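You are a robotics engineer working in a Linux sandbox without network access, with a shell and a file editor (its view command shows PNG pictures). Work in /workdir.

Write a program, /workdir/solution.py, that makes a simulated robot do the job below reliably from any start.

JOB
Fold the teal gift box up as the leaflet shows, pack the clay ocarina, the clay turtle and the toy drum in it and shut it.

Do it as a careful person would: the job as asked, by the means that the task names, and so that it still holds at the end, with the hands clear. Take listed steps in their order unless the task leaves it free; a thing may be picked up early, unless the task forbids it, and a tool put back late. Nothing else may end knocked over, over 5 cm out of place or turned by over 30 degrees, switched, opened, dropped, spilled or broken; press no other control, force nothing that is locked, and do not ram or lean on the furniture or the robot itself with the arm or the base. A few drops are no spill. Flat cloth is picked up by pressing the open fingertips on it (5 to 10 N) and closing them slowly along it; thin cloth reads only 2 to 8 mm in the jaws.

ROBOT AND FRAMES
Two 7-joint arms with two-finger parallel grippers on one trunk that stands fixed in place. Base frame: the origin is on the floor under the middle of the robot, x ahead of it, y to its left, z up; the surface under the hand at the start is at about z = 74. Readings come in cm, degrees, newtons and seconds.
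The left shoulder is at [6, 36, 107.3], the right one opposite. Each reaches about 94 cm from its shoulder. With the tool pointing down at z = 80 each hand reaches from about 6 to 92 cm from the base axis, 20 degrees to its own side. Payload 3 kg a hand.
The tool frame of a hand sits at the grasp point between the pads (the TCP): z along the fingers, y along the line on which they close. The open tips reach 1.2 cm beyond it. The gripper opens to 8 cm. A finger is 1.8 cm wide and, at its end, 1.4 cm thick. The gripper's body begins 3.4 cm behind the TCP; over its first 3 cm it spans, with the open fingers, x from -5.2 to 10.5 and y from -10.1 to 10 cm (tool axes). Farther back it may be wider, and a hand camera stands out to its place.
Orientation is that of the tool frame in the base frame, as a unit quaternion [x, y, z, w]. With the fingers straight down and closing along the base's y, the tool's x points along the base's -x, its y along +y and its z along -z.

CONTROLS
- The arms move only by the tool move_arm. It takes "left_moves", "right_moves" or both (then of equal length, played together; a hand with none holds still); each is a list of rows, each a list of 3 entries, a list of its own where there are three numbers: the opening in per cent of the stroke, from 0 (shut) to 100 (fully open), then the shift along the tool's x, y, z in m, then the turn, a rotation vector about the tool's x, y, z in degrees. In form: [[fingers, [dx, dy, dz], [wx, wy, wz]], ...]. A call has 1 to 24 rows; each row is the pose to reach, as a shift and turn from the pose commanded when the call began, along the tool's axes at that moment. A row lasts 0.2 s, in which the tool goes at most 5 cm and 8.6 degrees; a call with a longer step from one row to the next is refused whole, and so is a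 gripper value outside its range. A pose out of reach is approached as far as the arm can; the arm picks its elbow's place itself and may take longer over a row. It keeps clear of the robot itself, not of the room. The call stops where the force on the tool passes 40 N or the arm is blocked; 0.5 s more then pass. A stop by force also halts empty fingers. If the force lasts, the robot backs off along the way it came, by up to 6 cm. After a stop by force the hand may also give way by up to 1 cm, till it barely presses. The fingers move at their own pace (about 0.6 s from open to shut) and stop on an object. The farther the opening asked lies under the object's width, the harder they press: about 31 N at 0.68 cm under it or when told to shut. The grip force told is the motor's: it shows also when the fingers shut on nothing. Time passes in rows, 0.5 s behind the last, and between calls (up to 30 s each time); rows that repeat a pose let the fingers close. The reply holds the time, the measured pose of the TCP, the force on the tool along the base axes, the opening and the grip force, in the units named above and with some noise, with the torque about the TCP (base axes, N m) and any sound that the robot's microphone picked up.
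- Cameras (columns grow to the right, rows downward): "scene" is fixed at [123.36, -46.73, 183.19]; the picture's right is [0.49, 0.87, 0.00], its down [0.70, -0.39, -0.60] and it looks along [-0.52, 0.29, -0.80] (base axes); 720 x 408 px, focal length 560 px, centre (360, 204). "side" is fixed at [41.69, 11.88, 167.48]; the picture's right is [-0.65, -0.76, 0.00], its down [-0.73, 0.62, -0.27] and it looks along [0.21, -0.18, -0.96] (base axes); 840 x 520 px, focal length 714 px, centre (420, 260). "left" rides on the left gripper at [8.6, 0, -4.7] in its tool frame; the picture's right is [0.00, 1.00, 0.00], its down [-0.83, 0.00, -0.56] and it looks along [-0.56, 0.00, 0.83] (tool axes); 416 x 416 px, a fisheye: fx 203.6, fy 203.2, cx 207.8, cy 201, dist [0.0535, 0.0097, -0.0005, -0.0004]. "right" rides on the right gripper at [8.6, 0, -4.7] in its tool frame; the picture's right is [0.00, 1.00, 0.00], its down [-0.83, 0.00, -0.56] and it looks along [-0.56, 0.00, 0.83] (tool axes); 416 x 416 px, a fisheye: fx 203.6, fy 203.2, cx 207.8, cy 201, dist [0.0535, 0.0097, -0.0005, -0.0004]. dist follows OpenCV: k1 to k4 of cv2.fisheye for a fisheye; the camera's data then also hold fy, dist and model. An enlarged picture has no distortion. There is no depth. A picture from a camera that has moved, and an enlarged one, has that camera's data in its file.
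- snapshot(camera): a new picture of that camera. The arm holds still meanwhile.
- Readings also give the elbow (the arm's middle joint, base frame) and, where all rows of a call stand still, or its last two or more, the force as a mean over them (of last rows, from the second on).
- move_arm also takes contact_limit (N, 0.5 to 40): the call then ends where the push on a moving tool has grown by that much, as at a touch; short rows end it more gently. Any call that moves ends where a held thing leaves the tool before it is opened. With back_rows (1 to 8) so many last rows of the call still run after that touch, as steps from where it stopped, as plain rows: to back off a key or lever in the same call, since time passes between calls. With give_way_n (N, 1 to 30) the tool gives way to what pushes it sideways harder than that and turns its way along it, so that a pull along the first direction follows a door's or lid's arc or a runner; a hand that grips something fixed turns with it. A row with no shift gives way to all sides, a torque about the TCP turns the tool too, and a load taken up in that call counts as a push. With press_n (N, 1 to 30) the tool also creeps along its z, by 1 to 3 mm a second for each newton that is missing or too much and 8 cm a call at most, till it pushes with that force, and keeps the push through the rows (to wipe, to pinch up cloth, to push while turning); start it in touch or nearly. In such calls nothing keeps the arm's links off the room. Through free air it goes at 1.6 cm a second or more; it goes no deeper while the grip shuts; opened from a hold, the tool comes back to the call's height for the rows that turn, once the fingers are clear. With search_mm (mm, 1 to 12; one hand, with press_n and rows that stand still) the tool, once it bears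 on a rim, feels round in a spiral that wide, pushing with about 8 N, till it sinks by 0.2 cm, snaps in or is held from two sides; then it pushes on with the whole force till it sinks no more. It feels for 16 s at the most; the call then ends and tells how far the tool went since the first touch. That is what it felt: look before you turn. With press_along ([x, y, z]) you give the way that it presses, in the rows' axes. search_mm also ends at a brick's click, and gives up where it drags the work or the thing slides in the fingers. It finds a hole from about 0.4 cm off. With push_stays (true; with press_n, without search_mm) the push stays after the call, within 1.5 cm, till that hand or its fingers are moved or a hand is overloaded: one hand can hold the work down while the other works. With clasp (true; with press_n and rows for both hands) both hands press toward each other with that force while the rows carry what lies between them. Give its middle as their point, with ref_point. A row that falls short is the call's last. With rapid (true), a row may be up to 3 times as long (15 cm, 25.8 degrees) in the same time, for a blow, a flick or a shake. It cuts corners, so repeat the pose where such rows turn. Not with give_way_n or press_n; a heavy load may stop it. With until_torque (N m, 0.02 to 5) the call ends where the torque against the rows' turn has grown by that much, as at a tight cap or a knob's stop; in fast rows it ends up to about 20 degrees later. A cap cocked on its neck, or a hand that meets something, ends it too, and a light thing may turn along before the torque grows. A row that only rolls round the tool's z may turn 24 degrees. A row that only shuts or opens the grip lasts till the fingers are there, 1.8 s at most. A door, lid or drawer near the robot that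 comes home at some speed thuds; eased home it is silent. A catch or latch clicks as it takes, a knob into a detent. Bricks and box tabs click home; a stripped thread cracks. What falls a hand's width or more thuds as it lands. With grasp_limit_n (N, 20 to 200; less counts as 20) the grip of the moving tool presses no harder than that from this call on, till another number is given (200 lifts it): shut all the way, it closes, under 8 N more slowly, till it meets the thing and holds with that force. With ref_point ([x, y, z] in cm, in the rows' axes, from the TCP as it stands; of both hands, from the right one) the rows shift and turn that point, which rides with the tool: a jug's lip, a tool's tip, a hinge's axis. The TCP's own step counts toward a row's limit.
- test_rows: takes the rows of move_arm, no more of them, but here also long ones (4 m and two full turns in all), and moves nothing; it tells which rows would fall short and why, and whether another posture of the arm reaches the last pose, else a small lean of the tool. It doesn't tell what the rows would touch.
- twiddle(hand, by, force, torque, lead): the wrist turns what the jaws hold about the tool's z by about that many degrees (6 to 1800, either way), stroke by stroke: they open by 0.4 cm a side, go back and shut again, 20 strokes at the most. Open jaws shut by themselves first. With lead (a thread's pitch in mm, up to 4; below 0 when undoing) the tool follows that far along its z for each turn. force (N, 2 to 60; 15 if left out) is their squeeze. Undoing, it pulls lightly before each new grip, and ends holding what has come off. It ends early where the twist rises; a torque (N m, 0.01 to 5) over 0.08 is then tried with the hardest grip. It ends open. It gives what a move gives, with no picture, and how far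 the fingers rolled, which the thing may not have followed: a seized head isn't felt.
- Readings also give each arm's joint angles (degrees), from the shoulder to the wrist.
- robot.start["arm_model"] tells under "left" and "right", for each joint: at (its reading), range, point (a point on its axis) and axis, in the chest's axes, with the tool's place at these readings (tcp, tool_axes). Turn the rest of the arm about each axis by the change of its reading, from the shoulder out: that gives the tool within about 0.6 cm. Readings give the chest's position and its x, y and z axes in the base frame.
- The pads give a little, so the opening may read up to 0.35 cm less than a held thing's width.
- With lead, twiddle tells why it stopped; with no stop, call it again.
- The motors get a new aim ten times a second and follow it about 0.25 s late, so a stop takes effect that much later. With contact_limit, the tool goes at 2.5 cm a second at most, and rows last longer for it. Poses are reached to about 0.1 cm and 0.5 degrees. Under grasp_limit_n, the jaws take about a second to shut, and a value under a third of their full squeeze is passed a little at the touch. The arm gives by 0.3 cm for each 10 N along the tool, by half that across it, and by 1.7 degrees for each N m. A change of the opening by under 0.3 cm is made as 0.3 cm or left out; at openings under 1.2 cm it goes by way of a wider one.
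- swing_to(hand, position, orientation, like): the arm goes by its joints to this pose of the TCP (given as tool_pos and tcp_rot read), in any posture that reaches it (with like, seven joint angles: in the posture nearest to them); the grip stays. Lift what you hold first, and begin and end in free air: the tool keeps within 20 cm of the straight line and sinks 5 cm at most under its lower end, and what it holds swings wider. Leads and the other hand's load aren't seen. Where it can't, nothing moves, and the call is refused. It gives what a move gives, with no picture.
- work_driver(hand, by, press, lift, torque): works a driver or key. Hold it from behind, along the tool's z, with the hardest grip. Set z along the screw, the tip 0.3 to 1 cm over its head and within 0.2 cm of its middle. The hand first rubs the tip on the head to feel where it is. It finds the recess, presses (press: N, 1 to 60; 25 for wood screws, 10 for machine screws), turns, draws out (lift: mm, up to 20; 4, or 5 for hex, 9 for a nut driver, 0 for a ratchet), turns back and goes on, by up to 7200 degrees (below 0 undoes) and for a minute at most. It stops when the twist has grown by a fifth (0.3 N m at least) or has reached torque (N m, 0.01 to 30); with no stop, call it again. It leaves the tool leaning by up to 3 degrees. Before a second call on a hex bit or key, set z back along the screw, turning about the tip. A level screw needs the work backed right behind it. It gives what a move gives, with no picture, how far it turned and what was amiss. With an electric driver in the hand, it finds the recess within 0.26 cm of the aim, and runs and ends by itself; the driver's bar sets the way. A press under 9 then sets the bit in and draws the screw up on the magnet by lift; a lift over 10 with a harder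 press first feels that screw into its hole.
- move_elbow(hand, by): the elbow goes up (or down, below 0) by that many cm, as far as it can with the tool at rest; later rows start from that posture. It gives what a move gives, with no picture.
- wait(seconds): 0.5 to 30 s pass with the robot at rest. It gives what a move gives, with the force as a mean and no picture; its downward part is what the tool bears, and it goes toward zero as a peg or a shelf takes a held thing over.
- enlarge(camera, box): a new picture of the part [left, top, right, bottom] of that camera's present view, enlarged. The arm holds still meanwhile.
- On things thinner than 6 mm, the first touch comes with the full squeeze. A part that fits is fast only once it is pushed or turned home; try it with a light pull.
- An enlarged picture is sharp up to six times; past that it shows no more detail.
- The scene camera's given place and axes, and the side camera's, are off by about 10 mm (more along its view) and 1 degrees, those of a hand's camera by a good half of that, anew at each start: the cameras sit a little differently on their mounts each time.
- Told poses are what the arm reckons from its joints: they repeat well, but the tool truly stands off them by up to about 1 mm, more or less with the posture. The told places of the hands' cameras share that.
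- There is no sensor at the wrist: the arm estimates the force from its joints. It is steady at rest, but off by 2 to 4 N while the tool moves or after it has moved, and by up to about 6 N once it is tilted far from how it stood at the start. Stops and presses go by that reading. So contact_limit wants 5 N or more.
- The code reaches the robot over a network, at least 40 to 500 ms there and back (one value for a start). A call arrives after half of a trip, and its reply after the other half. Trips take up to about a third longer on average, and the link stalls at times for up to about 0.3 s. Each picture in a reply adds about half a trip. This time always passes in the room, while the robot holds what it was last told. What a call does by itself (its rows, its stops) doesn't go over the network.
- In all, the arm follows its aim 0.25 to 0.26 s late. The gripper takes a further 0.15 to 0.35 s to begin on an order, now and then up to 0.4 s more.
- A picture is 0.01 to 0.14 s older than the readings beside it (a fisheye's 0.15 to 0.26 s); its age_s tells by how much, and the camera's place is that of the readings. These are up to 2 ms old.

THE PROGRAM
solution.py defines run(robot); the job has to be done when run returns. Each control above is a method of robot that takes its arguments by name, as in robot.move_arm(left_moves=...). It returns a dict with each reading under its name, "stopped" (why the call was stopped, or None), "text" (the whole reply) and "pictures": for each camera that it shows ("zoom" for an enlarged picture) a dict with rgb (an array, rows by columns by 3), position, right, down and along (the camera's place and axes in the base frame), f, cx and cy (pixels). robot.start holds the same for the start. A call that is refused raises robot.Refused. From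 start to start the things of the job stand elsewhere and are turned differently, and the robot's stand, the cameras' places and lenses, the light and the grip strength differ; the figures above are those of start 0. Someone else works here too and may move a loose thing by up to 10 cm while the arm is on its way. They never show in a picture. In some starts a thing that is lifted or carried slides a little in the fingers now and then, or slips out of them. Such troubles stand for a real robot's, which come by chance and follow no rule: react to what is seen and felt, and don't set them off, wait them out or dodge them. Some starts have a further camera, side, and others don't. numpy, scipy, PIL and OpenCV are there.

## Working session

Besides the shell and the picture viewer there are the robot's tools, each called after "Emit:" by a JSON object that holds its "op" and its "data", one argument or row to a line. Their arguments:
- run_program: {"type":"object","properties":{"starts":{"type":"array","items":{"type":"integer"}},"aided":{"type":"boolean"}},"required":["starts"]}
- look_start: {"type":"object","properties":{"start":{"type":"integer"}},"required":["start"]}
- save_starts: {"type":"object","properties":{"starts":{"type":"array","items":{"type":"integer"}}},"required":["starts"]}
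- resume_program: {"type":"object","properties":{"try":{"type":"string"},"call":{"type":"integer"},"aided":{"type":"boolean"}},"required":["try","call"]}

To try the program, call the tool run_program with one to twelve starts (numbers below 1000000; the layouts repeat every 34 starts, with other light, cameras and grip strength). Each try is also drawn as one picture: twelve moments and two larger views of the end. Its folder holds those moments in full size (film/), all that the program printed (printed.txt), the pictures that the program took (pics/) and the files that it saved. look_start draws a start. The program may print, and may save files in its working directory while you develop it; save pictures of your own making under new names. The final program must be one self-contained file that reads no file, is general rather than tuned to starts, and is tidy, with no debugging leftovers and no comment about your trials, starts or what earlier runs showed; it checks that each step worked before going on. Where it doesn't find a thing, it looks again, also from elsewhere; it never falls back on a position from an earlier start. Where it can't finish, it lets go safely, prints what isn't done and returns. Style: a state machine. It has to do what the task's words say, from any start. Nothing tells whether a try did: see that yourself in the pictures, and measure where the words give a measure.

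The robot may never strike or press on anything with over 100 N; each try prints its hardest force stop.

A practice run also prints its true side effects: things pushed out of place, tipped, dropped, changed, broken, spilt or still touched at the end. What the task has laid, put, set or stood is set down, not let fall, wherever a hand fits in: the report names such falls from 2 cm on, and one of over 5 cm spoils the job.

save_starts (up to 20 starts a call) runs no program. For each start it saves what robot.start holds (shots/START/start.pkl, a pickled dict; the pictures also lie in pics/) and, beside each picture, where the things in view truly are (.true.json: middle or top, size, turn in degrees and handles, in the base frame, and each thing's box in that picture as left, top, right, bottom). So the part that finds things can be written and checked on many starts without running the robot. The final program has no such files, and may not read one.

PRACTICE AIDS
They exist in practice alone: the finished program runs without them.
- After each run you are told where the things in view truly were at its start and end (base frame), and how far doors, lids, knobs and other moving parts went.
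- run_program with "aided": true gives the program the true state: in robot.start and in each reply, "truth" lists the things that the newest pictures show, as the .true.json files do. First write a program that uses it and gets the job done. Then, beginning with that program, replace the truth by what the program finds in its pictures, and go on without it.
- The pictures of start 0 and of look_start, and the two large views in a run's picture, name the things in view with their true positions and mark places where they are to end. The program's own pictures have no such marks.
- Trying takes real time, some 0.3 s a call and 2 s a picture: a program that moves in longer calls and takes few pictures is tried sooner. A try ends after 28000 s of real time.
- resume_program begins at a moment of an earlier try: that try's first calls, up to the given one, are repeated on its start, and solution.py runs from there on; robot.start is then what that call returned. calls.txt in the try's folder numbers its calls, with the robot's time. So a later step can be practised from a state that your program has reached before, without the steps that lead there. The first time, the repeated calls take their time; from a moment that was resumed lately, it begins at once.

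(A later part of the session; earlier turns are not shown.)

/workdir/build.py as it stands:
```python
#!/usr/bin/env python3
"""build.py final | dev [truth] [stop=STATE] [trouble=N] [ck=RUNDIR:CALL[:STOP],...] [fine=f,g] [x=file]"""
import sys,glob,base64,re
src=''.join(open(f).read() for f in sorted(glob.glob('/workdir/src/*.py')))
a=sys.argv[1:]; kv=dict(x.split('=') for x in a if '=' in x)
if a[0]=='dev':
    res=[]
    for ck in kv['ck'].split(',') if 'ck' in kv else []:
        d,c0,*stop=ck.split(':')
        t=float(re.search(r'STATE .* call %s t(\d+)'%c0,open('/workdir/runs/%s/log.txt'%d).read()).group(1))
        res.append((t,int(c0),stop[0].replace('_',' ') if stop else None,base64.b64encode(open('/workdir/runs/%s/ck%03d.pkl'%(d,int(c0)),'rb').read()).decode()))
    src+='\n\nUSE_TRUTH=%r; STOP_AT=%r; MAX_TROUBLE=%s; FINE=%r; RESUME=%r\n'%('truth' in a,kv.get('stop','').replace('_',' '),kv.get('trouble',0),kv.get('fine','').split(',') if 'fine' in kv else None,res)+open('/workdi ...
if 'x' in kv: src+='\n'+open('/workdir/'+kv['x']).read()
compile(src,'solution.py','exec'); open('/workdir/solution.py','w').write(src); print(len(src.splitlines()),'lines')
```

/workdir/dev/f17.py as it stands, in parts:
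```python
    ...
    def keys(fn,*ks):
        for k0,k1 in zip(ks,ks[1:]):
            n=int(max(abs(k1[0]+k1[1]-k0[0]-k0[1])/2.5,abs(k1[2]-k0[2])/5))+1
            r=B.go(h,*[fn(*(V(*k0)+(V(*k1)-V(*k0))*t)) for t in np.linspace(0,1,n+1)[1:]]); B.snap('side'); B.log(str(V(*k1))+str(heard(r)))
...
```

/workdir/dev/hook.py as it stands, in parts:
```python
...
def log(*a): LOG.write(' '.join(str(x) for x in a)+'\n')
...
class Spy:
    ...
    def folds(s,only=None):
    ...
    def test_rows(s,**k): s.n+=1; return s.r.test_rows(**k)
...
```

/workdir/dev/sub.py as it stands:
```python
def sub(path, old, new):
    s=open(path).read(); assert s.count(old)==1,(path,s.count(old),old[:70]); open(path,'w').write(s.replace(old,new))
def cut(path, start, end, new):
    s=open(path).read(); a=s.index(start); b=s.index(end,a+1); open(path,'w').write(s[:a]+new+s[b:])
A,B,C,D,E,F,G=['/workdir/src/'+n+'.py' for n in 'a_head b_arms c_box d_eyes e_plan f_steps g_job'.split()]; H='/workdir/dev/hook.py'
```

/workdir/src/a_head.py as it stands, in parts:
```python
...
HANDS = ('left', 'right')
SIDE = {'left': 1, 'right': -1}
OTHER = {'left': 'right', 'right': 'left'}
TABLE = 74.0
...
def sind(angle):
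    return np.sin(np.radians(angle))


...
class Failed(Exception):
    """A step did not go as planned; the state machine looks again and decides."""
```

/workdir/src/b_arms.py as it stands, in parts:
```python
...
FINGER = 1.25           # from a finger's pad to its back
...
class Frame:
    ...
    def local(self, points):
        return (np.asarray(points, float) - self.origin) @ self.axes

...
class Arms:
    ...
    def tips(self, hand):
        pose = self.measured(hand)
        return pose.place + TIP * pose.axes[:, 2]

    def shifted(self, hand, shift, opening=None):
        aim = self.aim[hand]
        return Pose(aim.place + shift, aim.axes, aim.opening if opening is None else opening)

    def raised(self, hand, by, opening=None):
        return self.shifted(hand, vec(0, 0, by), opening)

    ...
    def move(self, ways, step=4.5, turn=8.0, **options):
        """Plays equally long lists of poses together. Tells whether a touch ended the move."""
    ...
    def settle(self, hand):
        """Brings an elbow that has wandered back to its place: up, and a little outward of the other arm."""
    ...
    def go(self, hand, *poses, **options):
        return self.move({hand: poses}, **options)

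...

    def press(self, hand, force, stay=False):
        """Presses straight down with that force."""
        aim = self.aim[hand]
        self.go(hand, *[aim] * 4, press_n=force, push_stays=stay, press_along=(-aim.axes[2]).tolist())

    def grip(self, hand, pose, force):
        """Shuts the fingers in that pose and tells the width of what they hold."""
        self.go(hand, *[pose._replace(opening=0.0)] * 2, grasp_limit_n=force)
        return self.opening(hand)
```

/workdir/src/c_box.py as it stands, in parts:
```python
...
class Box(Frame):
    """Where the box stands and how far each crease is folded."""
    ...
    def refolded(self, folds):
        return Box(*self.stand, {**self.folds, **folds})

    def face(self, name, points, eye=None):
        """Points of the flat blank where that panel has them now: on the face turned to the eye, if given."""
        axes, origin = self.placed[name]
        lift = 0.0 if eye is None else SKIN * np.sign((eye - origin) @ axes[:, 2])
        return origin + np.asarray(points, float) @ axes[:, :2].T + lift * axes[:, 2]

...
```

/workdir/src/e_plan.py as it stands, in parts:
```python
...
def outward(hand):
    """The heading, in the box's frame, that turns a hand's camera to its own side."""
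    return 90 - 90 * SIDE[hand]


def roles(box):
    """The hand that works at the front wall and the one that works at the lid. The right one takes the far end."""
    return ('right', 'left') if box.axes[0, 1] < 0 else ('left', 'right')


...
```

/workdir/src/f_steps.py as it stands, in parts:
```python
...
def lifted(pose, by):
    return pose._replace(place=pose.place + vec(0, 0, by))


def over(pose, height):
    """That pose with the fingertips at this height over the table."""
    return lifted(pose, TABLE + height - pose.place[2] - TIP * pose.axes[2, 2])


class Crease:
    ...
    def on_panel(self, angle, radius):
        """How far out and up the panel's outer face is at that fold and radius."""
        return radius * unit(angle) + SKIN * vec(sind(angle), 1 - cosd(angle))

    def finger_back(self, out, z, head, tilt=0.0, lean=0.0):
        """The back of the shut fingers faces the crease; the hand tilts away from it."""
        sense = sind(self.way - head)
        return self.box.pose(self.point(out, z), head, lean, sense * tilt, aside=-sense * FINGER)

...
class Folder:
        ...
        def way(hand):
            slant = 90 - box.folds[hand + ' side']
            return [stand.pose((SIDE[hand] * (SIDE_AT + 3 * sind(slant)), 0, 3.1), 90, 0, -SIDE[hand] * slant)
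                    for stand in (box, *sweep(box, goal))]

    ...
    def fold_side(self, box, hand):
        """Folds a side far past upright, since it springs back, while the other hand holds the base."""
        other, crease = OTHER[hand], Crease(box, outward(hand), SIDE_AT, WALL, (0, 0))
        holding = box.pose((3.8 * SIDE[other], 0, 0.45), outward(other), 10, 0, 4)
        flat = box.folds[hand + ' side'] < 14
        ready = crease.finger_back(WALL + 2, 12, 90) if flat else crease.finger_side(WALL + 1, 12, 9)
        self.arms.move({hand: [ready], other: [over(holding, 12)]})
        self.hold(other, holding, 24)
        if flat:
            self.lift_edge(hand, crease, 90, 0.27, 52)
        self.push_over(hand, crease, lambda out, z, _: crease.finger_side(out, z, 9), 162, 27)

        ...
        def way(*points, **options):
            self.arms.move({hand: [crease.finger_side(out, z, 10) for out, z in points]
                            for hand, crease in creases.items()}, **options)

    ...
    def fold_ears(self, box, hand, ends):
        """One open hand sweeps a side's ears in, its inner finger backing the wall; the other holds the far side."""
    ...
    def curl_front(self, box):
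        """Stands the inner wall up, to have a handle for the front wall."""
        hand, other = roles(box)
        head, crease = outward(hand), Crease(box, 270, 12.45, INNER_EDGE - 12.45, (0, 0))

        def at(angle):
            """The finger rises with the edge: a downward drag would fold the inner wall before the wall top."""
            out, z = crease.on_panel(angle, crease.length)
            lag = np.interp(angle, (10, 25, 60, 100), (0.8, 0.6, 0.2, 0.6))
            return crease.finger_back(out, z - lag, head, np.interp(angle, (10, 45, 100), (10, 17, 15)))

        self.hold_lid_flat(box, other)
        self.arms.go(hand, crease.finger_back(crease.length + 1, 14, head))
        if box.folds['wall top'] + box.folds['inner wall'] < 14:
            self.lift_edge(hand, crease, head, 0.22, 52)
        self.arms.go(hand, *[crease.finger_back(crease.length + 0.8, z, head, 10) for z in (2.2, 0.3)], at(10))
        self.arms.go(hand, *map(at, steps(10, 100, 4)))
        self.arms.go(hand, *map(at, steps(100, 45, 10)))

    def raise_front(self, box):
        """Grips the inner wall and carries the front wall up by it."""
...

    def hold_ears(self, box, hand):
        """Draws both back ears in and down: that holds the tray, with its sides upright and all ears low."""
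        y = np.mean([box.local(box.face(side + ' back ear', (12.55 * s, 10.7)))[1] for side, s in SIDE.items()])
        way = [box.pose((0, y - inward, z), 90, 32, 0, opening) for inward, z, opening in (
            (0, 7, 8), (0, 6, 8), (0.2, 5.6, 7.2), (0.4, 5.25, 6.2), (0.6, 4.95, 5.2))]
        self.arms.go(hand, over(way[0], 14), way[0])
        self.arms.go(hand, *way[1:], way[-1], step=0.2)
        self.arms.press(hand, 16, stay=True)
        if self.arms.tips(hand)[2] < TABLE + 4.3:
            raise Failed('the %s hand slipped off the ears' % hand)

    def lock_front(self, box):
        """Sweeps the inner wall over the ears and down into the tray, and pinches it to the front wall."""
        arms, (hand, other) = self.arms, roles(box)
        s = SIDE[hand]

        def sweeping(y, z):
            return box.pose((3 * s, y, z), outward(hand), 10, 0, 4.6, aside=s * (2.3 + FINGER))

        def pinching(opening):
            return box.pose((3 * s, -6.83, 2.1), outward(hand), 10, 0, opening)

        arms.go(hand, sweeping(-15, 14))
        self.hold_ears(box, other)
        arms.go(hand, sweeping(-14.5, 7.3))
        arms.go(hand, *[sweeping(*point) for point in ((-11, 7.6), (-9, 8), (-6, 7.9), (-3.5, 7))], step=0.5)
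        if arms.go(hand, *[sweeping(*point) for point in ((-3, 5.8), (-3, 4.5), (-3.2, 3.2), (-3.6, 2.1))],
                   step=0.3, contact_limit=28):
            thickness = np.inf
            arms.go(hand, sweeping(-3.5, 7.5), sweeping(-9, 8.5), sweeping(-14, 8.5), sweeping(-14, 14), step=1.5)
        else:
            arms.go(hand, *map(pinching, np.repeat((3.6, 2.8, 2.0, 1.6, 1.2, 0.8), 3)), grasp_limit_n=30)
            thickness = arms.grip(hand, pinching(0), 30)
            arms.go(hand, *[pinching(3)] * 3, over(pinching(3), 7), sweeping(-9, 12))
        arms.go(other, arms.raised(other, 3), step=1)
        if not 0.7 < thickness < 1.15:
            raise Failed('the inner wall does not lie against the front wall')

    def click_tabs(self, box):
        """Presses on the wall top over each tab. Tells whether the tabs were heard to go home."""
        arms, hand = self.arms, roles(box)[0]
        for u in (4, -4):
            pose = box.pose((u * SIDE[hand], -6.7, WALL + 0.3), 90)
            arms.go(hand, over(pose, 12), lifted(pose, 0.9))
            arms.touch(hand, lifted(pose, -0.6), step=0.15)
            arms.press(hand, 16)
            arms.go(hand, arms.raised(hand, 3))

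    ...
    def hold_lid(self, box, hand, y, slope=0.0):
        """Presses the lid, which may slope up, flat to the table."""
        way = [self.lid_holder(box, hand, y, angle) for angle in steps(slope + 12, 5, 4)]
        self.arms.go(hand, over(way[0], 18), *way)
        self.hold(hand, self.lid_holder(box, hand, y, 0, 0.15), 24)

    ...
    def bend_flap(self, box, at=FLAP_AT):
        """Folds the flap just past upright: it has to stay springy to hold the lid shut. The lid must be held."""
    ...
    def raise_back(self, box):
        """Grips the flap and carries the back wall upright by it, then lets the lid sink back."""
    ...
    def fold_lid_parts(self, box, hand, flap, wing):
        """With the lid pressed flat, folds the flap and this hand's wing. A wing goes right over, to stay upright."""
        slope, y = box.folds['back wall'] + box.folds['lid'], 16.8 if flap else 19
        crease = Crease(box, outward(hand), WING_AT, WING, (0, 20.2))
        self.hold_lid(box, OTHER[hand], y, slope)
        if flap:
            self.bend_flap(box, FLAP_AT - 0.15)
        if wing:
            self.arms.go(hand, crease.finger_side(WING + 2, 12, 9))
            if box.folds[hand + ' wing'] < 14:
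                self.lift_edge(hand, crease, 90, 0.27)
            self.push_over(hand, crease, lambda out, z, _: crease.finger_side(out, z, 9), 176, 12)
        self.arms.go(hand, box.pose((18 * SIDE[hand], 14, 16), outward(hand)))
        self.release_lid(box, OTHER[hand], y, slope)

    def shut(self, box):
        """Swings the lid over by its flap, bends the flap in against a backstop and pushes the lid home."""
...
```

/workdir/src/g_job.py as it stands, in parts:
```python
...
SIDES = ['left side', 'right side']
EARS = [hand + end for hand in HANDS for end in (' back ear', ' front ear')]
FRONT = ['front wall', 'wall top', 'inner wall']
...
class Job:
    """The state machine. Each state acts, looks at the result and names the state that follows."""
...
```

```bash
cd /workdir && awk '/STATE inner wall/,0' runs/040_start2/log.txt | head -22 | cut -c1-200;  awk '/STATE inner wall call 177/,0' runs/043_start60/log.txt | head -14 | cut -c1-200; tail -25 runs/021_start2/log.txt | cut -c1-220; ls runs/043_start60 runs/043_start60/film runs/043_start60/pics | head -70 | tr '\n' ' '
```

```text
STATE inner wall call 146 t281
  147 t285 square_sides/way  L(9.34 2.02 3.72|-2 -1 1|0.0) R(-9.52 1.93 2.81|1 -1 -0|0.0) 
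  148 t287 square_sides/way  L(8.44 2.01 3.63|6 -1 1|0.0) R(-8.60 1.91 2.84|-8 -1 0|0.0) ls=92 rs=92 lfe=88 rfe=88
  149 t289 square_sides/way  L(10.46 1.98 12.89|-2 -1 -1|0.0) R(-10.64 2.05 12.05|1 0 0|0.0) ls=85 rs=81 lfe=85 rfe=84
  150 t292 inner_wall/lock_front  L(7.90 4.09 14.08|-1 -1 -1|5.0) R(-3.12 -18.39 13.61|-1 -0 0|4.6) 
  151 t295 inner_wall/lock_front  L(7.89 4.07 3.26|-1 0 0|5.0) 
  152 t296 take_wall/grip  L(7.68 4.07 3.38|-2 0 -0|0.3) ls=88
  153 t298 inner_wall/lock_front  R(-3.11 -18.05 6.94|1 -0 2|4.6) 
  154 t303 inner_wall/lock_front  R(-3.09 -7.84 6.75|1 -3 2|4.6) lfe=89 rfe=100 wt=64 iw=11 fw=87
  155 t304 inner_wall/lock_front  R(-3.15 -7.18 6.48|0 -4 2|4.6) box -0.1 0.3 t0 lfe=92 rfe=105 fw=91
  156 t309 inner_wall/lock_front  R(-3.09 -7.15 1.59|-0 1 4|4.6) rs=90 rfe=90 wt=96 iw=62
  157 t314 inner_wall/lock_front  R(-3.14 -6.93 1.48|-1 -1 -0|0.9) wt=71 iw=109
  158 t315 lock_front/grip  R(-3.10 -6.93 1.53|-2 -0 0|0.9) 
  159 t317 inner_wall/lock_front  R(-3.12 -6.67 13.39|-0 -1 -1|3.0) 
  160 t320 inner_wall/lock_front  L(7.67 4.08 14.05|-3 -2 -1|4.0) 
  161 t320 views_from/rise  L(7.67 4.01 16.66|-2 -1 0|4.0) R(-3.10 -6.63 15.95|1 -0 -0|3.0) 
  162 t324 views_of_box/views_from  L(15.01 11.33 28.06|-2 -1 -1|8.0) R(-15.03 11.84 26.97|1 -1 -0|8.0) 
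  163 t326 swing left [79.5, -29.9, -45.6, 145.8, -24.5, 58.5, -39.4] [34.5, -21.0, -2.5, 147.0, -1.1, 54.0, -57.5] 
  164 t327 swing right [22.8, -23.7, 7.9, 151.0, 3.4, 51.4, -61.3] [13.3, -23.9, 16.7, 148.6, 7.9, 54.6, -65.3] 
LOOK 166 (52.1 -0.8 89.5) mis 0.038 cpu 0.3 err -0.10 0.12 0.5 ls=91/88 rs=90/88 fw=91/90
TOYS oca(15.7 -12.3)e0.3 tur(22.5 -13.8)e0.2 dru(15.2 8.3)e0.2
## The box is folded, packed and shut.
STATE inner wall call 177 t393
  178 t396 lock_front/send  R(-2.80 -18.49 14.19|-0 1 -2|4.6) 
     resync right 0.27 0.0
  179 t400 hold_ears/send  L(-0.08 7.25 7.03|-1 -0 -1|8.0) 
  180 t404 hold_ears/send  L(-0.09 6.59 5.25|0 2 7|5.1) rbe=90 lbe=91 rs=86 ls=89 lfe=86
  181 t405 press/send  L(-0.14 6.51 5.08|0 1 14|5.0) 
  182 t407 lock_front/send  R(-2.98 -18.11 7.30|-0 5 1|4.6) 
  183 t412 lock_front/send  R(-3.02 -7.91 7.29|0 0 1|4.6) box -0.3 0.0 t0 
  184 t413 lock_front/send  R(-3.02 -7.08 6.93|-0 2 -0|4.6) box -0.3 0.0 t0 
  185 t418 lock_front/send  R(-3.01 -7.20 2.12|-2 0 2|4.7) box -0.4 0.4 t0 rbe=98 lbe=101 rs=90 rfe=95 lfe=96 fw=10 wt=96 iw=69
  186 t424 lock_front/send  R(-3.01 -6.78 2.08|-0 5 -0|1.0) box -0.4 0.4 t0 rfe=89 lfe=89 fw=3 wt=89 iw=79
  187 t425 grip/send  R(-2.90 -6.73 2.06|1 5 0|0.3) box -0.4 0.2 t0 rbe=94 lbe=99 iw=82
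  188 t428 lock_front/send  R(-3.05 -12.61 11.95|-2 3 -2|4.6) box -0.4 0.2 t0 fw=24 wt=55 iw=47
  189 t429 lock_front/send  L(0.01 6.60 6.97|-0 2 1|5.2) box -0.4 0.2 t0 rbe=85 lbe=84 rs=83 ls=82 rfe=85 lfe=84
held 29 t233 L(7.85 4.05 3.41|-1 -1 3|0.3) R(0.20 -18.34 12.94|0 1 0|5.5) box 56.2 -3.8 74.2 91.0 0 fw=39 iw=12 lbe=83 lfe=84 ls=81 rbe=83 rfe=85 rlw=1 rs=88 wt=31
-11.0 7.6 t236 L(7.77 4.00 3.41|-2 -1 1|0.3) R(-2.95 -14.59 7.60|-0 -3 2|4.6) box 56.2 -3.9 74.2 91.0 0 fw=41 iw=15 lbe=83 lfe=84 ls=81 rbe=83 rfe=85 rlw=1 rs=88 wt=39
-9.0 8.0 t238 L(7.76 4.00 3.41|-3 -1 1|0.3) R(-3.01 -12.64 8.05|0 -2 1|4.6) box 56.2 -3.9 74.2 90.0 0 fw=54 iw=16 lbe=83 lfe=84 ls=81 rbe=83 rfe=86 rlw=1 rs=88 wt=42
-6.0 7.9 t240 L(7.77 4.01 3.42|-2 -0 1|0.3) R(-2.94 -9.66 7.94|2 -4 0|4.6) box 56.2 -3.9 74.2 90.0 0 fw=73 iw=18 lbe=83 lfe=86 ls=81 rbe=83 rfe=88 rlw=1 rs=88 wt=47
-3.5 7.0 t242 L(7.76 4.02 3.42|-3 0 1|0.3) R(-2.95 -7.12 7.06|1 -2 3|4.6) box 56.2 -3.9 74.2 90.0 0 fw=90 iw=19 lbe=83 lfe=99 ls=81 rbe=83 rfe=90 rlw=1 rs=88 wt=50
-3.0 5.8 t243 L(7.78 4.07 3.39|-2 1 1|0.3) R(-2.96 -6.66 5.94|1 -4 5|4.5) box 56.1 -4.0 74.2 90.0 0 fw=91 iw=26 lbe=83 lfe=101 ls=84 rbe=83 rfe=90 rlw=1 rs=88 wt=61
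-3.0 4.5 t244 L(7.74 4.06 3.39|-4 1 1|0.3) R(-2.98 -6.60 4.82|2 -1 8|4.6) box 56.1 -3.9 74.1 90.0 0 fw=90 iw=31 lbe=83 lfe=94 ls=88 rbe=83 rfe=90 rlw=1 rs=89 wt=82
-3.2 3.2 t246 L(7.78 3.93 3.40|-3 -1 0|0.3) R(-2.96 -6.65 3.28|1 1 5|4.6) box 56.4 -3.7 74.2 91.0 0 fw=90 iw=40 lbe=83 lfe=92 ls=90 rbe=83 rfe=90 rlw=1 rs=90 wt=95
-3.6 2.1 t247 L(7.78 3.96 3.40|-3 -1 0|0.3) R(-2.96 -7.09 2.21|1 2 4|4.6) box 56.4 -3.7 74.2 91.0 0 fw=90 iw=55 lbe=83 lfe=91 ls=90 rbe=83 rfe=90 rlw=1 rs=90 wt=96
o3.6 g1 t248 L(7.78 3.94 3.40|-2 -2 1|0.3) R(-2.92 -6.75 2.07|2 2 2|3.7) box 56.4 -3.7 74.2 92.0 0 fw=90 iw=57 lbe=83 lfe=91 ls=90 rbe=83 rfe=90 rlw=1 rs=90 wt=96
o2.8 g1 t249 L(7.76 3.94 3.40|-2 -2 1|0.3) R(-2.95 -6.68 2.00|2 2 2|2.8) box 56.5 -3.7 74.2 92.0 1 fw=89 iw=63 lbe=83 lfe=90 ls=90 rbe=83 rfe=90 rlw=1 rs=90 wt=96
o2.0 g4 t251 L(7.75 3.90 3.41|-3 -4 0|0.3) R(-2.94 -6.64 2.02|1 3 0|2.2) box 56.6 -3.7 74.3 92.0 1 fw=89 iw=68 lbe=83 lfe=90 ls=90 rbe=83 rfe=90 rlw=1 rs=90 wt=93
o1.6 g11 t252 L(7.73 3.94 3.42|-2 -3 1|0.3) R(-3.00 -6.71 2.01|2 2 0|1.9) box 56.5 -3.8 74.2 92.0 1 fw=89 iw=78 lbe=83 lfe=90 ls=89 rbe=83 rfe=90 rlw=1 rs=89 wt=86
o1.2 g14 t254 L(7.79 3.94 3.44|-2 -1 3|0.3) R(-3.01 -6.83 2.11|0 1 -0|1.6) box 56.5 -3.7 74.3 92.0 1 bw=1 fw=89 iw=90 lbe=83 lfe=90 ls=88 rbe=83 rfe=90 rlw=1 rs=88 wt=78
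o0.8 g6 t256 L(7.89 4.00 3.39|2 -0 5|0.3) R(-2.99 -6.89 2.07|-2 -1 -0|0.9) box 56.3 -3.7 74.2 91.0 1 fw=90 iw=105 lbe=83 lfe=90 ls=88 rbe=83 rfe=90 rlw=1 rs=89 wt=75
o0.0 g29 t257 L(7.86 4.01 3.39|1 0 3|0.3) R(-3.02 -6.89 2.07|-1 -1 -1|0.9) box 56.3 -3.7 74.2 91.0 1 fw=90 iw=105 lbe=83 lfe=90 ls=89 rbe=83 rfe=90 rlw=1 rs=89 wt=75
open t258 L(7.83 4.00 3.39|-1 -2 2|0.3) R(-2.97 -6.85 2.08|0 -1 -1|3.0) box 56.3 -3.8 74.2 91.0 0 fw=90 iw=102 lbe=83 lfe=90 ls=89 rbe=83 rfe=90 rlw=1 rs=89 wt=77
free t263 L(8.13 4.06 12.34|-2 0 1|4.0) R(-2.99 -6.91 11.04|2 -0 0|3.0) box 56.2 -3.8 74.2 91.0 0 fw=90 iw=102 lbe=83 lfe=90 ls=89 rbe=83 rfe=90 rlw=1 rs=89 wt=77
end t267 L(18.01 8.00 14.02|-3 -0 -0|0.0) R(-17.99 -4.07 14.00|2 -1 -0|0.0) box 56.2 -3.8 74.2 91.0 0 fw=90 iw=102 lbe=83 lfe=90 ls=89 rbe=83 rfe=90 rlw=1 rs=89 wt=77
runs/043_start60: calls.txt ck031.pkl ck051.pkl ck071.pkl ck092.pkl ck110.pkl ck128.pkl ck146.pkl ck160.pkl ck177.pkl film film.png log.txt look051.pkl look071.pkl look092.pkl look110.pkl look128.pkl look146.pkl look160.pkl look177.pkl look194.pkl pics printed.txt solution.py  runs/043_start60/film: 00_0s.png 01_30s.png 02_48s.png 03_74s.png 04_96s.png 05_117s.png 06_150s.png 07_181s.png 08_233s.png 09_297s.png 10_349s.png 11_436s.png  runs/043_start60/pics: 039_zoom.json 039_zoom.png 066_zoom.json 066_zoom.png 067_zoom.json 067_zoom.png 092_zoom.json 092_zoom.png 093_zoom.json 093_zoom.png 117_zoom.json 117_zoom.png 118_zoom.json 118_zoom.png 139_zoom.json 139_zoom.png 140_zoom.json 140_zoom.png 159_zoom.json 159_zoom.png 160_zoom.json 160_zoom.png 180_zoom.json 180_zoom.png 181_zoom.json 181_zoom.png 196_zoom.json 196_zoom.png 
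```

```bash
cd /workdir && grep -hE "lift_edge|touch" runs/043_start60/log.txt | head -34 | cut -c1-150;  grep -h -B3 -E "lift_edge.* (ls|rs|wt|f|lw|rw)=" runs/041_start{36,47,49}/log.txt | grep -E "touch|lift" | cut -c1-120
```

```text
  34 t60 touch/send*  L(3.91 -0.01 0.37|-3 -0 2|4.0) 
  36 t65 lift_edge/send  R(-15.26 -0.12 1.53|-2 1 1|0.0) 
  37 t66 touch/send  R(-15.10 -0.10 0.04|-0 3 -0|0.0) 
  38 t69 touch/send*  R(-14.19 -0.09 0.11|-0 2 -1|0.0) 
  39 t70 lift_edge/send  R(-14.17 -0.08 0.03|-5 0 1|0.0) 
  40 t74 lift_edge/send  R(-12.31 -0.02 3.63|-8 4 0|0.0) rs=49
  41 t75 lift_edge/send  R(-15.13 0.04 1.93|1 4 1|0.0) rs=20
  54 t107 touch/send*  R(-3.74 0.06 0.41|-1 1 -0|4.0) 
  56 t112 lift_edge/send  L(15.18 0.02 1.54|-1 0 1|0.0) 
  57 t114 touch/send  L(14.95 -0.06 0.11|-0 1 1|0.0) 
  58 t117 touch/send*  L(14.02 0.05 0.10|-1 -1 1|0.0) 
  59 t118 lift_edge/send  L(13.98 -0.00 0.07|5 3 4|0.0) 
  60 t122 lift_edge/send  L(11.98 -0.08 3.60|-2 0 -0|0.0) ls=3
  61 t123 lift_edge/send  L(14.95 0.07 1.92|-3 1 0|0.0) 
  74 t152 touch/send*  R(-3.81 -0.05 0.41|-2 2 3|4.0) 
  76 t156 lift_edge/send  L(15.04 0.05 1.42|-2 -2 1|0.0) 
  77 t158 touch/send  L(14.84 0.02 0.03|-2 0 2|0.0) 
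  78 t160 touch/send*  L(13.97 0.09 0.02|-2 0 1|0.0) 
  79 t161 lift_edge/send  L(13.90 0.01 -0.07|4 2 2|0.0) 
  80 t165 lift_edge/send  L(11.92 -0.02 3.53|-1 -2 -2|0.0) ls=52
  81 t167 lift_edge/send  L(14.95 0.02 1.95|-3 1 1|0.0) ls=23
  131 t286 touch/send*  L(2.45 16.53 0.69|-2 -2 0|5.0) 
  134 t293 lift_edge/send  R(0.17 -20.11 1.57|1 2 -1|0.0) 
  135 t295 touch/send  R(0.20 -19.90 0.13|-2 2 0|0.0) 
  136 t297 touch/send*  R(0.12 -19.15 0.15|0 -1 -3|0.0) 
  137 t298 lift_edge/send  R(0.01 -19.08 0.16|1 -5 -3|0.0) 
  138 t302 lift_edge/send  R(-0.04 -17.35 3.98|-2 -5 1|0.0) fw=4 wt=27 iw=16
  139 t303 lift_edge/send  R(0.13 -20.10 2.00|-0 1 2|0.0) fw=0 wt=9 iw=2
  149 t326 touch/send*  L(2.49 16.46 0.72|-4 -1 3|5.0) 
  25 t47 touch/send  R(-14.87 0.00 0.02|0 1 1|0.0) 
  26 t49 touch/send*  R(-14.00 -0.00 0.05|-0 -0 0|0.0) 
  27 t50 lift_edge/send  R(-13.96 -0.00 0.05|-6 -0 1|0.0) 
  28 t55 lift_edge/send  R(-12.05 0.02 3.67|-4 2 0|0.0) rs=50
  29 t56 lift_edge/send  R(-14.87 0.03 1.95|3 1 -1|0.0) rs=22
  60 t124 touch/send  L(14.91 0.05 0.19|1 0 0|0.0) 
  61 t127 touch/send*  L(14.15 0.06 0.19|2 1 0|0.0) 
  62 t128 lift_edge/send  L(14.14 -0.00 0.09|7 4 4|0.0) 
  63 t132 lift_edge/send  L(12.28 -0.02 3.58|7 0 2|0.0) ls=49
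  64 t134 lift_edge/send  L(15.08 -0.02 1.96|-0 1 1|0.0) ls=20
  126 t286 touch/send  R(-0.11 -19.79 0.00|2 0 2|0.0) 
  127 t288 touch/send*  R(-0.15 -19.14 -0.01|0 -3 -1|0.0) 
  128 t289 lift_edge/send  R(-0.14 -19.12 0.02|-2 -5 -1|0.0) 
  129 t293 lift_edge/send  R(-0.12 -17.32 3.89|-0 -7 2|0.0) fw=3 wt=30 iw=15
  130 t295 lift_edge/send  R(0.01 -20.05 1.90|-0 1 -1|0.0) fw=0 wt=11 iw=2
  26 t44 touch/send  R(-14.92 0.04 0.11|0 -0 1|0.0) 
  27 t46 touch/send*  R(-14.09 0.00 0.14|-1 -1 1|0.0) 
  28 t47 lift_edge/send  R(-14.06 0.01 0.11|-6 1 3|0.0) 
  29 t51 lift_edge/send  R(-12.22 -0.01 3.65|-7 0 1|0.0) rs=49
  30 t52 lift_edge/send  R(-15.09 0.06 1.94|-0 1 1|0.0) rs=20
  48 t86 touch/send  L(14.92 -0.03 0.06|-1 -1 -1|0.0) 
  49 t89 touch/send*  L(14.03 0.04 0.09|1 -1 0|0.0) 
  50 t90 lift_edge/send  L(14.00 0.02 0.05|5 1 2|0.0) 
  51 t94 lift_edge/send  L(12.26 -0.06 3.53|5 2 -0|0.0) ls=46
  52 t95 lift_edge/send  L(14.95 -0.02 1.94|-1 -1 0|0.0) ls=19
  103 t214 touch/send  R(-0.10 -19.82 0.07|-0 1 1|0.0) 
  104 t216 touch/send*  R(-0.07 -19.22 0.06|-2 -2 2|0.0) 
  105 t217 lift_edge/send  R(-0.07 -19.20 0.10|-2 -7 1|0.0) 
  106 t221 lift_edge/send  R(-0.05 -17.37 3.99|-3 -7 4|0.0) wt=31 iw=15
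  107 t222 lift_edge/send  R(-0.03 -20.15 1.98|-1 0 1|0.0) fw=0 wt=11 iw=2
  26 t54 touch/send  R(-14.93 -0.05 0.06|1 1 3|0.0) 
  27 t56 touch/send*  R(-14.19 -0.08 0.13|-1 1 0|0.0) 
  28 t57 lift_edge/send  R(-14.15 -0.05 0.08|-8 -3 5|0.0) 
  29 t62 lift_edge/send  R(-12.12 0.07 3.53|-0 -1 -0|0.0) rs=14
  46 t101 touch/send  L(14.91 0.02 0.13|0 -0 -0|0.0) 
  47 t104 touch/send*  L(14.00 -0.03 0.12|2 1 -1|0.0) 
  48 t105 lift_edge/send  L(13.96 -0.01 0.07|8 -2 4|0.0) 
  49 t109 lift_edge/send  L(12.09 0.07 3.64|8 -2 1|0.0) ls=50
  50 t111 lift_edge/send  L(14.98 0.06 1.96|-4 -2 -1|0.0) ls=21
```

```bash
cd /workdir && PYTHONPATH=dev python3 - <<'EOF'
from sub import *
cut(F,"    def hold_ears(","    def click_tabs(",'''    def hold_ears(self, box, hand):
        """Draws both back ears in and down: that holds the tray, with its sides upright and all ears low."""
        arms = self.arms
        y = np.mean([box.local(box.face(side + ' back ear', (12.55 * s, 10.7)))[1] for side, s in SIDE.items()])
        pose = box.pose((0, y, 5), 90, 32, 0, 8)
        arms.go(hand, over(pose, 14), over(pose, 6.7))
        arms.touch(hand, over(pose, 4.5))
        arms.press(hand, 14)
        arms.press(hand, 14, [arms.shifted(hand, -0.15 * (8 - opening) * box.axes[:, 1], opening)
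                              for opening in np.repeat((7, 6, 5), 4)])
        arms.press(hand, 16, stay=True)
        if arms.tips(hand)[2] < TABLE + 4.3:
            raise Failed('the %s hand slipped off the ears' % hand)

    def lock_front(self, box):
        """Sweeps the inner wall over the ears and down into the tray, and pinches it to the front wall."""
        arms, (hand, other) = self.arms, roles(box)
        s = SIDE[hand]

        def leading(y, z, opening=4.6, tilt=0.0):
            """The back of the finger that faces the lid is there; the hand tilts toward the front."""
            return box.pose((3 * s, y, z), outward(hand), 4, -s * tilt, opening, aside=s * (opening / 2 + FINGER))

        def pinching(opening, tilt=9.0):
            """A front wall that leans outward keeps the tabs from scraping on the base."""
            return box.pose((3 * s, -6.83 - 1.3 * sind(tilt), 1.45), outward(hand), 4, -s * tilt, opening)

        if box.folds['wall top'] + box.folds['inner wall'] < 80:
            sweep = (-14.5, 7.3), (-11, 7.6), (-9, 8), (-6, 7.9), (-3.5, 7), (-3, 5.8)
        else:
            sweep = (-6, 7.2, 8, 25), (1, 7.6, 8, 25), (-2, 6.2, 4.8, 15)
        arms.go(hand, lifted(leading(*sweep[0]), 7))
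        self.hold_ears(box, other)
        arms.go(hand, leading(*sweep[0]))
        arms.go(hand, *[leading(*key) for key in sweep[1:]], step=0.6, turn=3)
        if arms.go(hand, leading(-2.8, 4.5, 4.1, 6), leading(-3.2, 3.2, 3.4, 8), leading(-3.6, 2, 3, 9),
                   step=0.3, contact_limit=28):
            thickness = np.inf
        else:
            arms.go(hand, *map(pinching, np.repeat((2.8, 2.2, 1.7, 1.2, 0.7), 3)), grasp_limit_n=40)
            thickness = arms.grip(hand, pinching(0), 40)
            arms.go(hand, pinching(0, 0), turn=3)
        arms.go(hand, *[arms.aim[hand]._replace(opening=4.6)] * 3, leading(-3.3, 8), leading(-9, 12))
        arms.go(other, arms.raised(other, 3), step=1)
        if not 0.7 < thickness < 1.15:
            raise Failed('the inner wall does not lie against the front wall')

''')
cut(B,"    def press(","    def grip(",'''    def press(self, hand, force, way=None, stay=False):
        """Presses straight down with that force, on the spot or along a way."""
        aim = self.aim[hand]
        self.go(hand, *way or [aim] * 4, press_n=force, push_stays=stay, press_along=(-aim.axes[2]).tolist())

''')
sub(F,"self.lift_edge(hand, crease, 90, 0.27, 52)","self.lift_edge(hand, crease, 90, 0.4, 52)")
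sub(F,"self.lift_edge(hand, crease, 90, 0.27)","self.lift_edge(hand, crease, 90, 0.38)")
sub(F,"self.lift_edge(hand, crease, head, 0.22, 52)","self.lift_edge(hand, crease, head, 0.26, 52)")
sub(F,"sweep = (-14.5","keys = (-14.5"); sub(F,"sweep = (-6","keys = (-6")
sub(F,"lifted(leading(*sweep[0]), 7)","lifted(leading(*keys[0]), 7)"); sub(F,"arms.go(hand, leading(*sweep[0]))","arms.go(hand, leading(*keys[0]))"); sub(F,"in sweep[1:]]","in keys[1:]]")
EOF
cat > dev/x4.py <<'EOF'
import re
class Dry(Arms):
    def __init__(s,real):
        s.aim=dict(real.aim); s.track=[]; s.n=0; s.stale=set()
    def _send(s,rows,o):
        for i in range(len(next(iter(rows.values())))):
            for h in rows: s.aim[h]=rows[h][i]
            s.track.append(dict(s.aim))
        return False
    def measured(s,h): return s.aim[h]
    def opening(s,h): return 0.3
    def touch(s,h,goal,step=0): 
        a=s.aim[h]; return s.go(h,a._replace(place=(a.place+goal.place)/2)) and False
    def force(s,h): return np.zeros(3)
class DryFolder(Folder):
    def lift_edge(s,hand,crease,head,bite,top=48):
        a=s.arms; e=crease.length
        a.go(hand,over(crease.finger_back(e+.9,0,head),a.tips(hand)[2]-TABLE),crease.finger_back(e+.9,0,head),crease.finger_back(*crease.on_panel(top,e),head,15),crease.finger_back(e+1,2.2,head,10))
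def feat(t): return np.concatenate([np.r_[t[h].place,t[h].place-20*t[h].axes[:,2],t[h].place+10*t[h].axes[:,0]] for h in HANDS])
def thin(track,n=24):
    P=np.array([feat(t) for t in track]); keep=[0,len(P)-1]
    while len(keep)<n+1:
        best=(0.3,None)
        for a,b in zip(keep,keep[1:]):
            if b-a<2: continue
            d=P[b]-P[a]; q=P[a+1:b]-P[a]; t=np.clip(q@d/max(d@d,1e-9),0,1); e=np.linalg.norm(q-t[:,None]*d,axis=1)
            if e.max()>best[0]: best=(e.max(),a+1+int(e.argmax()))
        if best[1] is None: break
        keep=sorted(keep+[best[1]])
    return [track[i] for i in keep[1:]]
def probe(robot,arms,box,name,fn,keep=1.0):
    d=Dry(arms); d.track.append(dict(d.aim))
    try: fn(DryFolder(d))
    except Failed as e: pass
    tr=thin(d.track); moves={}
    for h in HANDS:
        place,axes,_=arms.aim[h]
        moves[h+'_moves']=[[float(np.clip(t[h].opening*12.5,0,100)),((t[h].place-place)@axes/100).tolist(),np.degrees(Rotation.from_matrix(axes.T@t[h].axes).as_rotvec()).tolist()] for t in tr]
    try: text=robot.test_rows(**moves)['text']
    except robot.Refused as e: return name+':REFUSED '+str(e)[:60]
    out=[]
    for line in text.split('\n'):
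        for row,why,by,deg in re.findall(r'row (\d+)[ :(]+([^;]*); short by ([\d.]+) cm and ([\d.]+)',line):
            h='left' if line.startswith('left') else 'right'; t=tr[int(row)-1]
            out.append((float(by)+float(deg)/5,'%s r%s %s %s/%s L%s R%s'%(h[0],row,why[-14:],by,deg,np.round(box.local(t['left'].place)),np.round(box.local(t['right'].place)))))
    if not out and 'short' in text and 'none' not in text.lower(): return name+':? '+text[:200]
    return name+':'+max(out)[1] if out and max(out)[0]>0.15 else ''
def run(robot):
    spy=Spy(robot); job=Job(spy); spy.job=job; arms=job.arms
    for yaw,x,y in PLACES:
        tray=dict.fromkeys(SIDES+EARS+FRONT,90.)
        box=Box(x,y,yaw); f,l=roles(box)
        try:
            arms.move({h:[box.pose((15*SIDE[h],8,28),outward(h),opening=8)] for h in HANDS})
            for h in HANDS: arms.settle(h)
        except Exception as e: log('EXC',e)
        b1=box.refolded(tray); b2=b1.refolded({'back wall':23,'lid':6,'flap':50}); b3=box.refolded(dict.fromkeys(SIDES+EARS,82.))
        tests={'sideR':lambda F:F.fold_side(box,'right'),'sideL':lambda F:F.fold_side(box,'left'),
          'earR':lambda F:F.fold_ears(box,'right',(1,-1)),'earL':lambda F:F.fold_ears(box,'left',(1,-1)),
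          'curl':lambda F:F.curl_front(box),'raiseF':lambda F:F.raise_front(box),'lock':lambda F:F.lock_front(b3),
          'flap':lambda F:(F.hold_lid(b1,f,16.8),F.bend_flap(b1)),'raiseB':lambda F:F.raise_back(b1),
          'wingL':lambda F:F.fold_lid_parts(b2,'left',False,True),'wingR':lambda F:F.fold_lid_parts(b2,'right',False,True),'shut':lambda F:F.shut(b2)}
        log('PLACE',yaw,x,y)
        for n,fn in tests.items():
            if ONLY and n not in ONLY: continue
            o=probe(robot,arms,box,n,fn)
            if o: log('    ',o)
ONLY=None
PLACES=[(90,x,y) for y in (-4,-15) for x in (53,57,61)]+[(270,42,-6),(270,46,-6),(270,44,-14)]
EOF
./build.py dev x=dev/x4.py
```

```text
1647 lines
```

Emit:
{"op": "run_program", "data": {
  "starts": [36]
}}

```text
start 36: the program ran to its end; ended at 48 s after 119 calls; force stops 0; side effects: none; picture: runs/045_start36/film.png
truly, at the start (base frame, cm): teal gift box middle [59.5, -3.9, 74.1], turned 91.0 degrees; clay ocarina middle [64.4, 14.5, 75.1], turned -19.0 degrees; teal gift box inside top [59.3, -3.9, 74.3], turned 91.0 degrees; clay turtle middle [65.9, 21.5, 75.1], turned 170.0 degrees; toy drum middle [43.8, 14.4, 75.1], turned 152.0 degrees; leaflet middle [59.8, 38.0, 87.3], turned 5.0 degrees; teal gift box left side middle [59.7, -14.1, 74.1], turned to -0.0 degrees (shut 90.0, open 0.0); teal gift box left front ear middle [69.5, -13.9, 74.1], turned to -0.0 degrees (shut 90.0, open 0.0); teal gift box front wall middle [69.2, -3.7, 74.1], turned to -0.0 degrees (shut 90.0, open 0.0); teal gift box wall top middle [72.1, -3.6, 74.1], turned to -0.0 degrees (shut 90.0, open 0.0); teal gift box left back ear middle [50.0, -14.4, 74.1], turned to 0.0 degrees (shut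 90.0, open 0.0); teal gift box back wall middle [49.7, -4.2, 74.1], turned to -0.0 degrees (shut 90.0, open 0.0); teal gift box inner wall middle [74.9, -3.5, 74.1], turned to 0.0 degrees (shut 90.0, open 0.0); teal gift box right side middle [59.2, 6.3, 74.1], turned to -0.0 degrees (shut 90.0, open 0.0); teal gift box right front ear middle [68.9, 6.5, 74.1], turned to -0.0 degrees (shut 90.0, open 0.0); teal gift box right back ear middle [49.5, 6.0, 74.1], turned to 0.0 degrees (shut 90.0, open 0.0)
truly, at the end (base frame, cm): teal gift box middle [59.5, -3.9, 74.1], turned 91.0 degrees; clay ocarina middle [64.4, 14.5, 75.1], turned -19.0 degrees; teal gift box inside top [59.3, -3.9, 74.3], turned 91.0 degrees; clay turtle middle [65.9, 21.5, 75.1], turned 170.0 degrees; toy drum middle [43.8, 14.4, 75.1], turned 152.0 degrees; teal gift box right back ear middle [49.5, 6.0, 74.1], turned to 0.0 degrees (shut 90.0, open 0.0); teal gift box back wall middle [49.7, -4.2, 74.1], turned to -0.0 degrees (shut 90.0, open 0.0); teal gift box right side middle [59.2, 6.3, 74.1], turned to -0.0 degrees (shut 90.0, open 0.0); teal gift box right lid wing middle [40.0, 4.7, 74.1], turned to 0.0 degrees (shut 90.0, open 0.0); teal gift box lid middle [40.5, -4.4, 74.1], turned to 0.0 degrees (shut 90.0, open 0.0); teal gift box left back ear middle [50.0, -14.4, 74.1], turned to 0.0 degrees (shut 90.0, open 0.0); teal gift box left side middle [59.7, -14.1, 74.1], turned to -0.0 degrees (shut 90.0, open 0.0); teal gift box front wall middle [69.2, -3.7, 74.1], turned to -0.0 degrees (shut 90.0, open 0.0); teal gift box right front ear middle [68.9, 6.5, 74.1], turned to -0.0 degrees (shut 90.0, open 0.0); teal gift box left lid wing middle [40.5, -13.5, 74.1], turned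 to 0.0 degrees (shut 90.0, open 0.0); teal gift box wall top middle [72.1, -3.6, 74.1], turned to -0.0 degrees (shut 90.0, open 0.0)
truly, parts that move: teal gift box left side turns from 90 (shut) to 0 (open) degrees: -0 at the start, -0 to -0 on the way, -0 at the end; teal gift box left front ear turns from 90 (shut) to 0 (open) degrees: -0 at the start, -0 to -0 on the way, -0 at the end; teal gift box front wall turns from 90 (shut) to 0 (open) degrees: -0 at the start, -0 to -0 on the way, -0 at the end; teal gift box wall top turns from 90 (shut) to 0 (open) degrees: -0 at the start, -0 to -0 on the way, -0 at the end; teal gift box left back ear turns from 90 (shut) to 0 (open) degrees: 0 at the start, 0 to 0 on the way, 0 at the end; teal gift box back wall turns from 90 (shut) to 0 (open) degrees: -0 at the start, -0 to -0 on the way, -0 at the end; teal gift box inner wall turns from 90 (shut) to 0 (open) degrees: 0 at the start, 0 to 0 on the way, 0 at the end; teal gift box right side turns from 90 (shut) to 0 (open) degrees: -0 at the start, -0 to -0 on the way, -0 at the end
```

```bash
cd /workdir && cut -c1-200 runs/045_start36/log.txt | grep -v "^  [0-9]"
```

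```text
PLACE 90 53 -4
     flap:l r8  the other arm 1.3/0.0 L[ 4. 33.  6.] R[-5. 17.  2.]
PLACE 90 57 -4
     curl:r r9 m is stretched 3.2/5.0 L[ 3. 17.  2.] R[ -0. -20.   3.]
     flap:l r8  the other arm 0.8/0.0 L[ 4. 33.  6.] R[-5. 17.  2.]
PLACE 90 61 -4
     curl:r r6 m is stretched 0.8/0.0 L[ 3. 17.  2.] R[ -0. -20.  15.]
     flap:l r8  the other arm 0.4/0.0 L[ 4. 33.  6.] R[-5. 17.  2.]
PLACE 90 53 -15
     flap:l r8  the other arm 1.8/0.0 L[ 4. 33.  6.] R[-5. 17.  2.]
     wingL:l r7  the other arm 0.5/47.0 L[14. 20. 13.] R[-5. 19.  2.]
     wingR:r r8  the other arm 3.9/0.0 L[ 5. 19.  2.] R[-14.  20.   1.]
PLACE 90 57 -15
     flap:l r8  the other arm 2.8/0.0 L[ 4. 33.  6.] R[-5. 17.  2.]
     wingL:l r7  the other arm 0.4/34.0 L[14. 20. 13.] R[-5. 19.  2.]
     shut:l r19 m is stretched 0.9/3.0 L[ 3. -5.  8.] R[-0.  9.  5.]
PLACE 90 61 -15
     curl:r r9 m is stretched 3.5/5.0 L[ 3. 17.  2.] R[ -0. -20.   3.]
     flap:l r8  the other arm 2.5/0.0 L[ 4. 33.  6.] R[-5. 17.  2.]
     shut:l r19 m is stretched 4.2/12.0 L[ 3. -5.  8.] R[-0.  9.  5.]
PLACE 270 42 -6
     raiseF:l r12  the other arm 1.3/1.0 L[ 0. -7.  9.] R[-3. 17.  2.]
PLACE 270 46 -6
     raiseF:l r12  the other arm 1.3/1.0 L[ 0. -7.  9.] R[-3. 17.  2.]
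     shut:r r20  the other arm 0.2/8.0 L[0. 9. 5.] R[-3. -5.  9.]
PLACE 270 44 -14
     raiseF:l r11  the other arm 0.8/1.0 L[-0. -8.  8.] R[-3. 17.  2.]
```

```bash
cd /workdir && python3 - <<'EOF'
s=open('dev/x4.py').read()
s=s[:s.index('def run(robot):')]
open('dev/probe.py','w').write(s)
open('dev/x5.py','w').write(s+'''
def run(robot):
    spy=Spy(robot); job=Job(spy); spy.job=job; arms=job.arms
    for yaw,x,y in PLACES:
        box=Box(x,y,yaw); f,l=roles(box)
        try:
            arms.move({h:[box.pose((15*SIDE[h],8,28),outward(h),opening=8)] for h in HANDS})
            for h in HANDS: arms.settle(h)
        except Exception as e: log('EXC',e)
        def flap(hand,hl,hu,wl,hy=16.8):
            def fn(F):
                a=F.arms; o=OTHER[hand]; s=SIDE[hand]
                hp=box.pose((-s*hu,hy,0.5),outward(o),hl,0,4); a.go(o,over(hp,18),hp)
                P=lambda u,y,z,t=0,ll=wl: box.pose((s*u,y,z),outward(hand),ll,s*t)
                a.go(hand,P(13,32.6,14),P(13,32.6,4),P(4.4,32.6,4),P(4.4,32,0),P(4.4,29.7,3,15),P(4.4,26.1,3.2,10,8),P(4.4,29.7,3,15),P(4.4,29.7,7,15),P(13,32.6,12))
            return fn
        def wing(hand,hl,hu,hy,head,roll=0):
            def fn(F):
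                a=F.arms; o=OTHER[hand]; s=SIDE[hand]
                hp=box.pose((-s*hu,hy,0.5),outward(o),hl,0,4); a.go(o,over(hp,18),hp)
                P=lambda u,z,t=0: box.pose((s*u,20.2,z),head,0,(-s if head==90 else s)*t)
                Q=lambda u,z: box.pose((s*u,20.2,z),outward(hand),9)
                a.go(hand,Q(17,14),Q(15,4),P(15,4),P(13.7,0),P(11,3,15),P(13.5,2.2,10),Q(13.4,2.2),Q(13,0.5),Q(8,3.2),Q(4.8,0.6),Q(9,3),Q(9,7),Q(18,16))
            return fn
        tests={}
        for h in HANDS:
            for v in ((10,4.4,0),(20,4.4,0),(20,5.5,0),(10,4.4,6),(15,5.2,5)): tests['flap %s %s'%(h,v)]=flap(h,*v)
            for v in ((10,4.4,19,90),(10,4.4,19,270),(16,4.4,19,90)): tests['wing %s %s'%(h,v)]=wing(h,*v)
        log('PLACE',yaw,x,y)
        for n,fn in tests.items():
            o=probe(robot,arms,box,n,fn)
            if o: log('    ',o)
PLACES=[(90,53,-4),(90,53,-15),(90,57,-15),(90,57,-22),(270,42,-6),(270,44,-14)]
''')
EOF
./build.py dev x=dev/x5.py; cat dev/p1.py | head -40
```

```text
1658 lines
from v1 import *
from types import SimpleNamespace as NS
DS=pickle.load(open('desks.pkl','rb'))
DONE={**dict.fromkeys(CREASES,90.),'back wall':23,'lid':6,'flap':50,'left wing':97,'right wing':97}
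for s in map(int,sys.argv[1:]) if sys.argv[1:] else range(34):
    d=DS[s]; desk=NS(near=d['near'],right=d['right'],obstacles=d['obstacles']); toys={n:Toy(*v) for n,v in d['toys'].items()}
    b=Box(*d['stand']); t=time.process_time()
    S=Siting(b,desk,toys); g=S.best('tray',['lid','shut']); o='%d (%.0f %.0f %.0f)->(%.1f %.1f) tr %.1f %.1f %.1f sh %.1f'%(s,*b.stand,*g[:2],*[S.trouble(g,p) for p in ('tray','lid','shut')],S.shove(g))
    t1=time.process_time()-t
    b=Box(*g,{**DONE,'back wall':0,'lid':0,'flap':0,'left wing':0,'right wing':0}); S=Siting(b,desk,toys)
    if S.trouble(g,'lid')+S.trouble(g,'shut')>0.5:
        g=S.best('lid',['shut']); o+=' =>(%.1f %.1f) %.1f %.1f sh %.1f'%(*g[:2],S.trouble(g,'lid'),S.trouble(g,'shut'),S.shove(g))
    b=Box(*g,DONE); t=time.process_time()
    for n in KINDS:
        others={k:v for k,v in toys.items() if k!=n}; pts=np.vstack([desk.obstacles,b.edges(),toy_points(others)])
        G=grasps(n,toys[n],pts); SL={h:slot(n,h,b,others,pts) for h in G}; h=min(G,key=lambda h:G[h][0]+SL[h][0])
        a=hand_angles(h,G[h][1].axes); p=b.local(SL[h][1].place)
        o+=' | %s %.0f/%.0f c%.1f %.1f,%.1f c%.1f'%(h[0],a[0],a[1],G[h][0],*p[:2],SL[h][0]); toys[n]=Toy(b.world((*p[:2],0.3)),0)
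    print(o,'t%.0f,%.0f'%(t1,time.process_time()-t))
```

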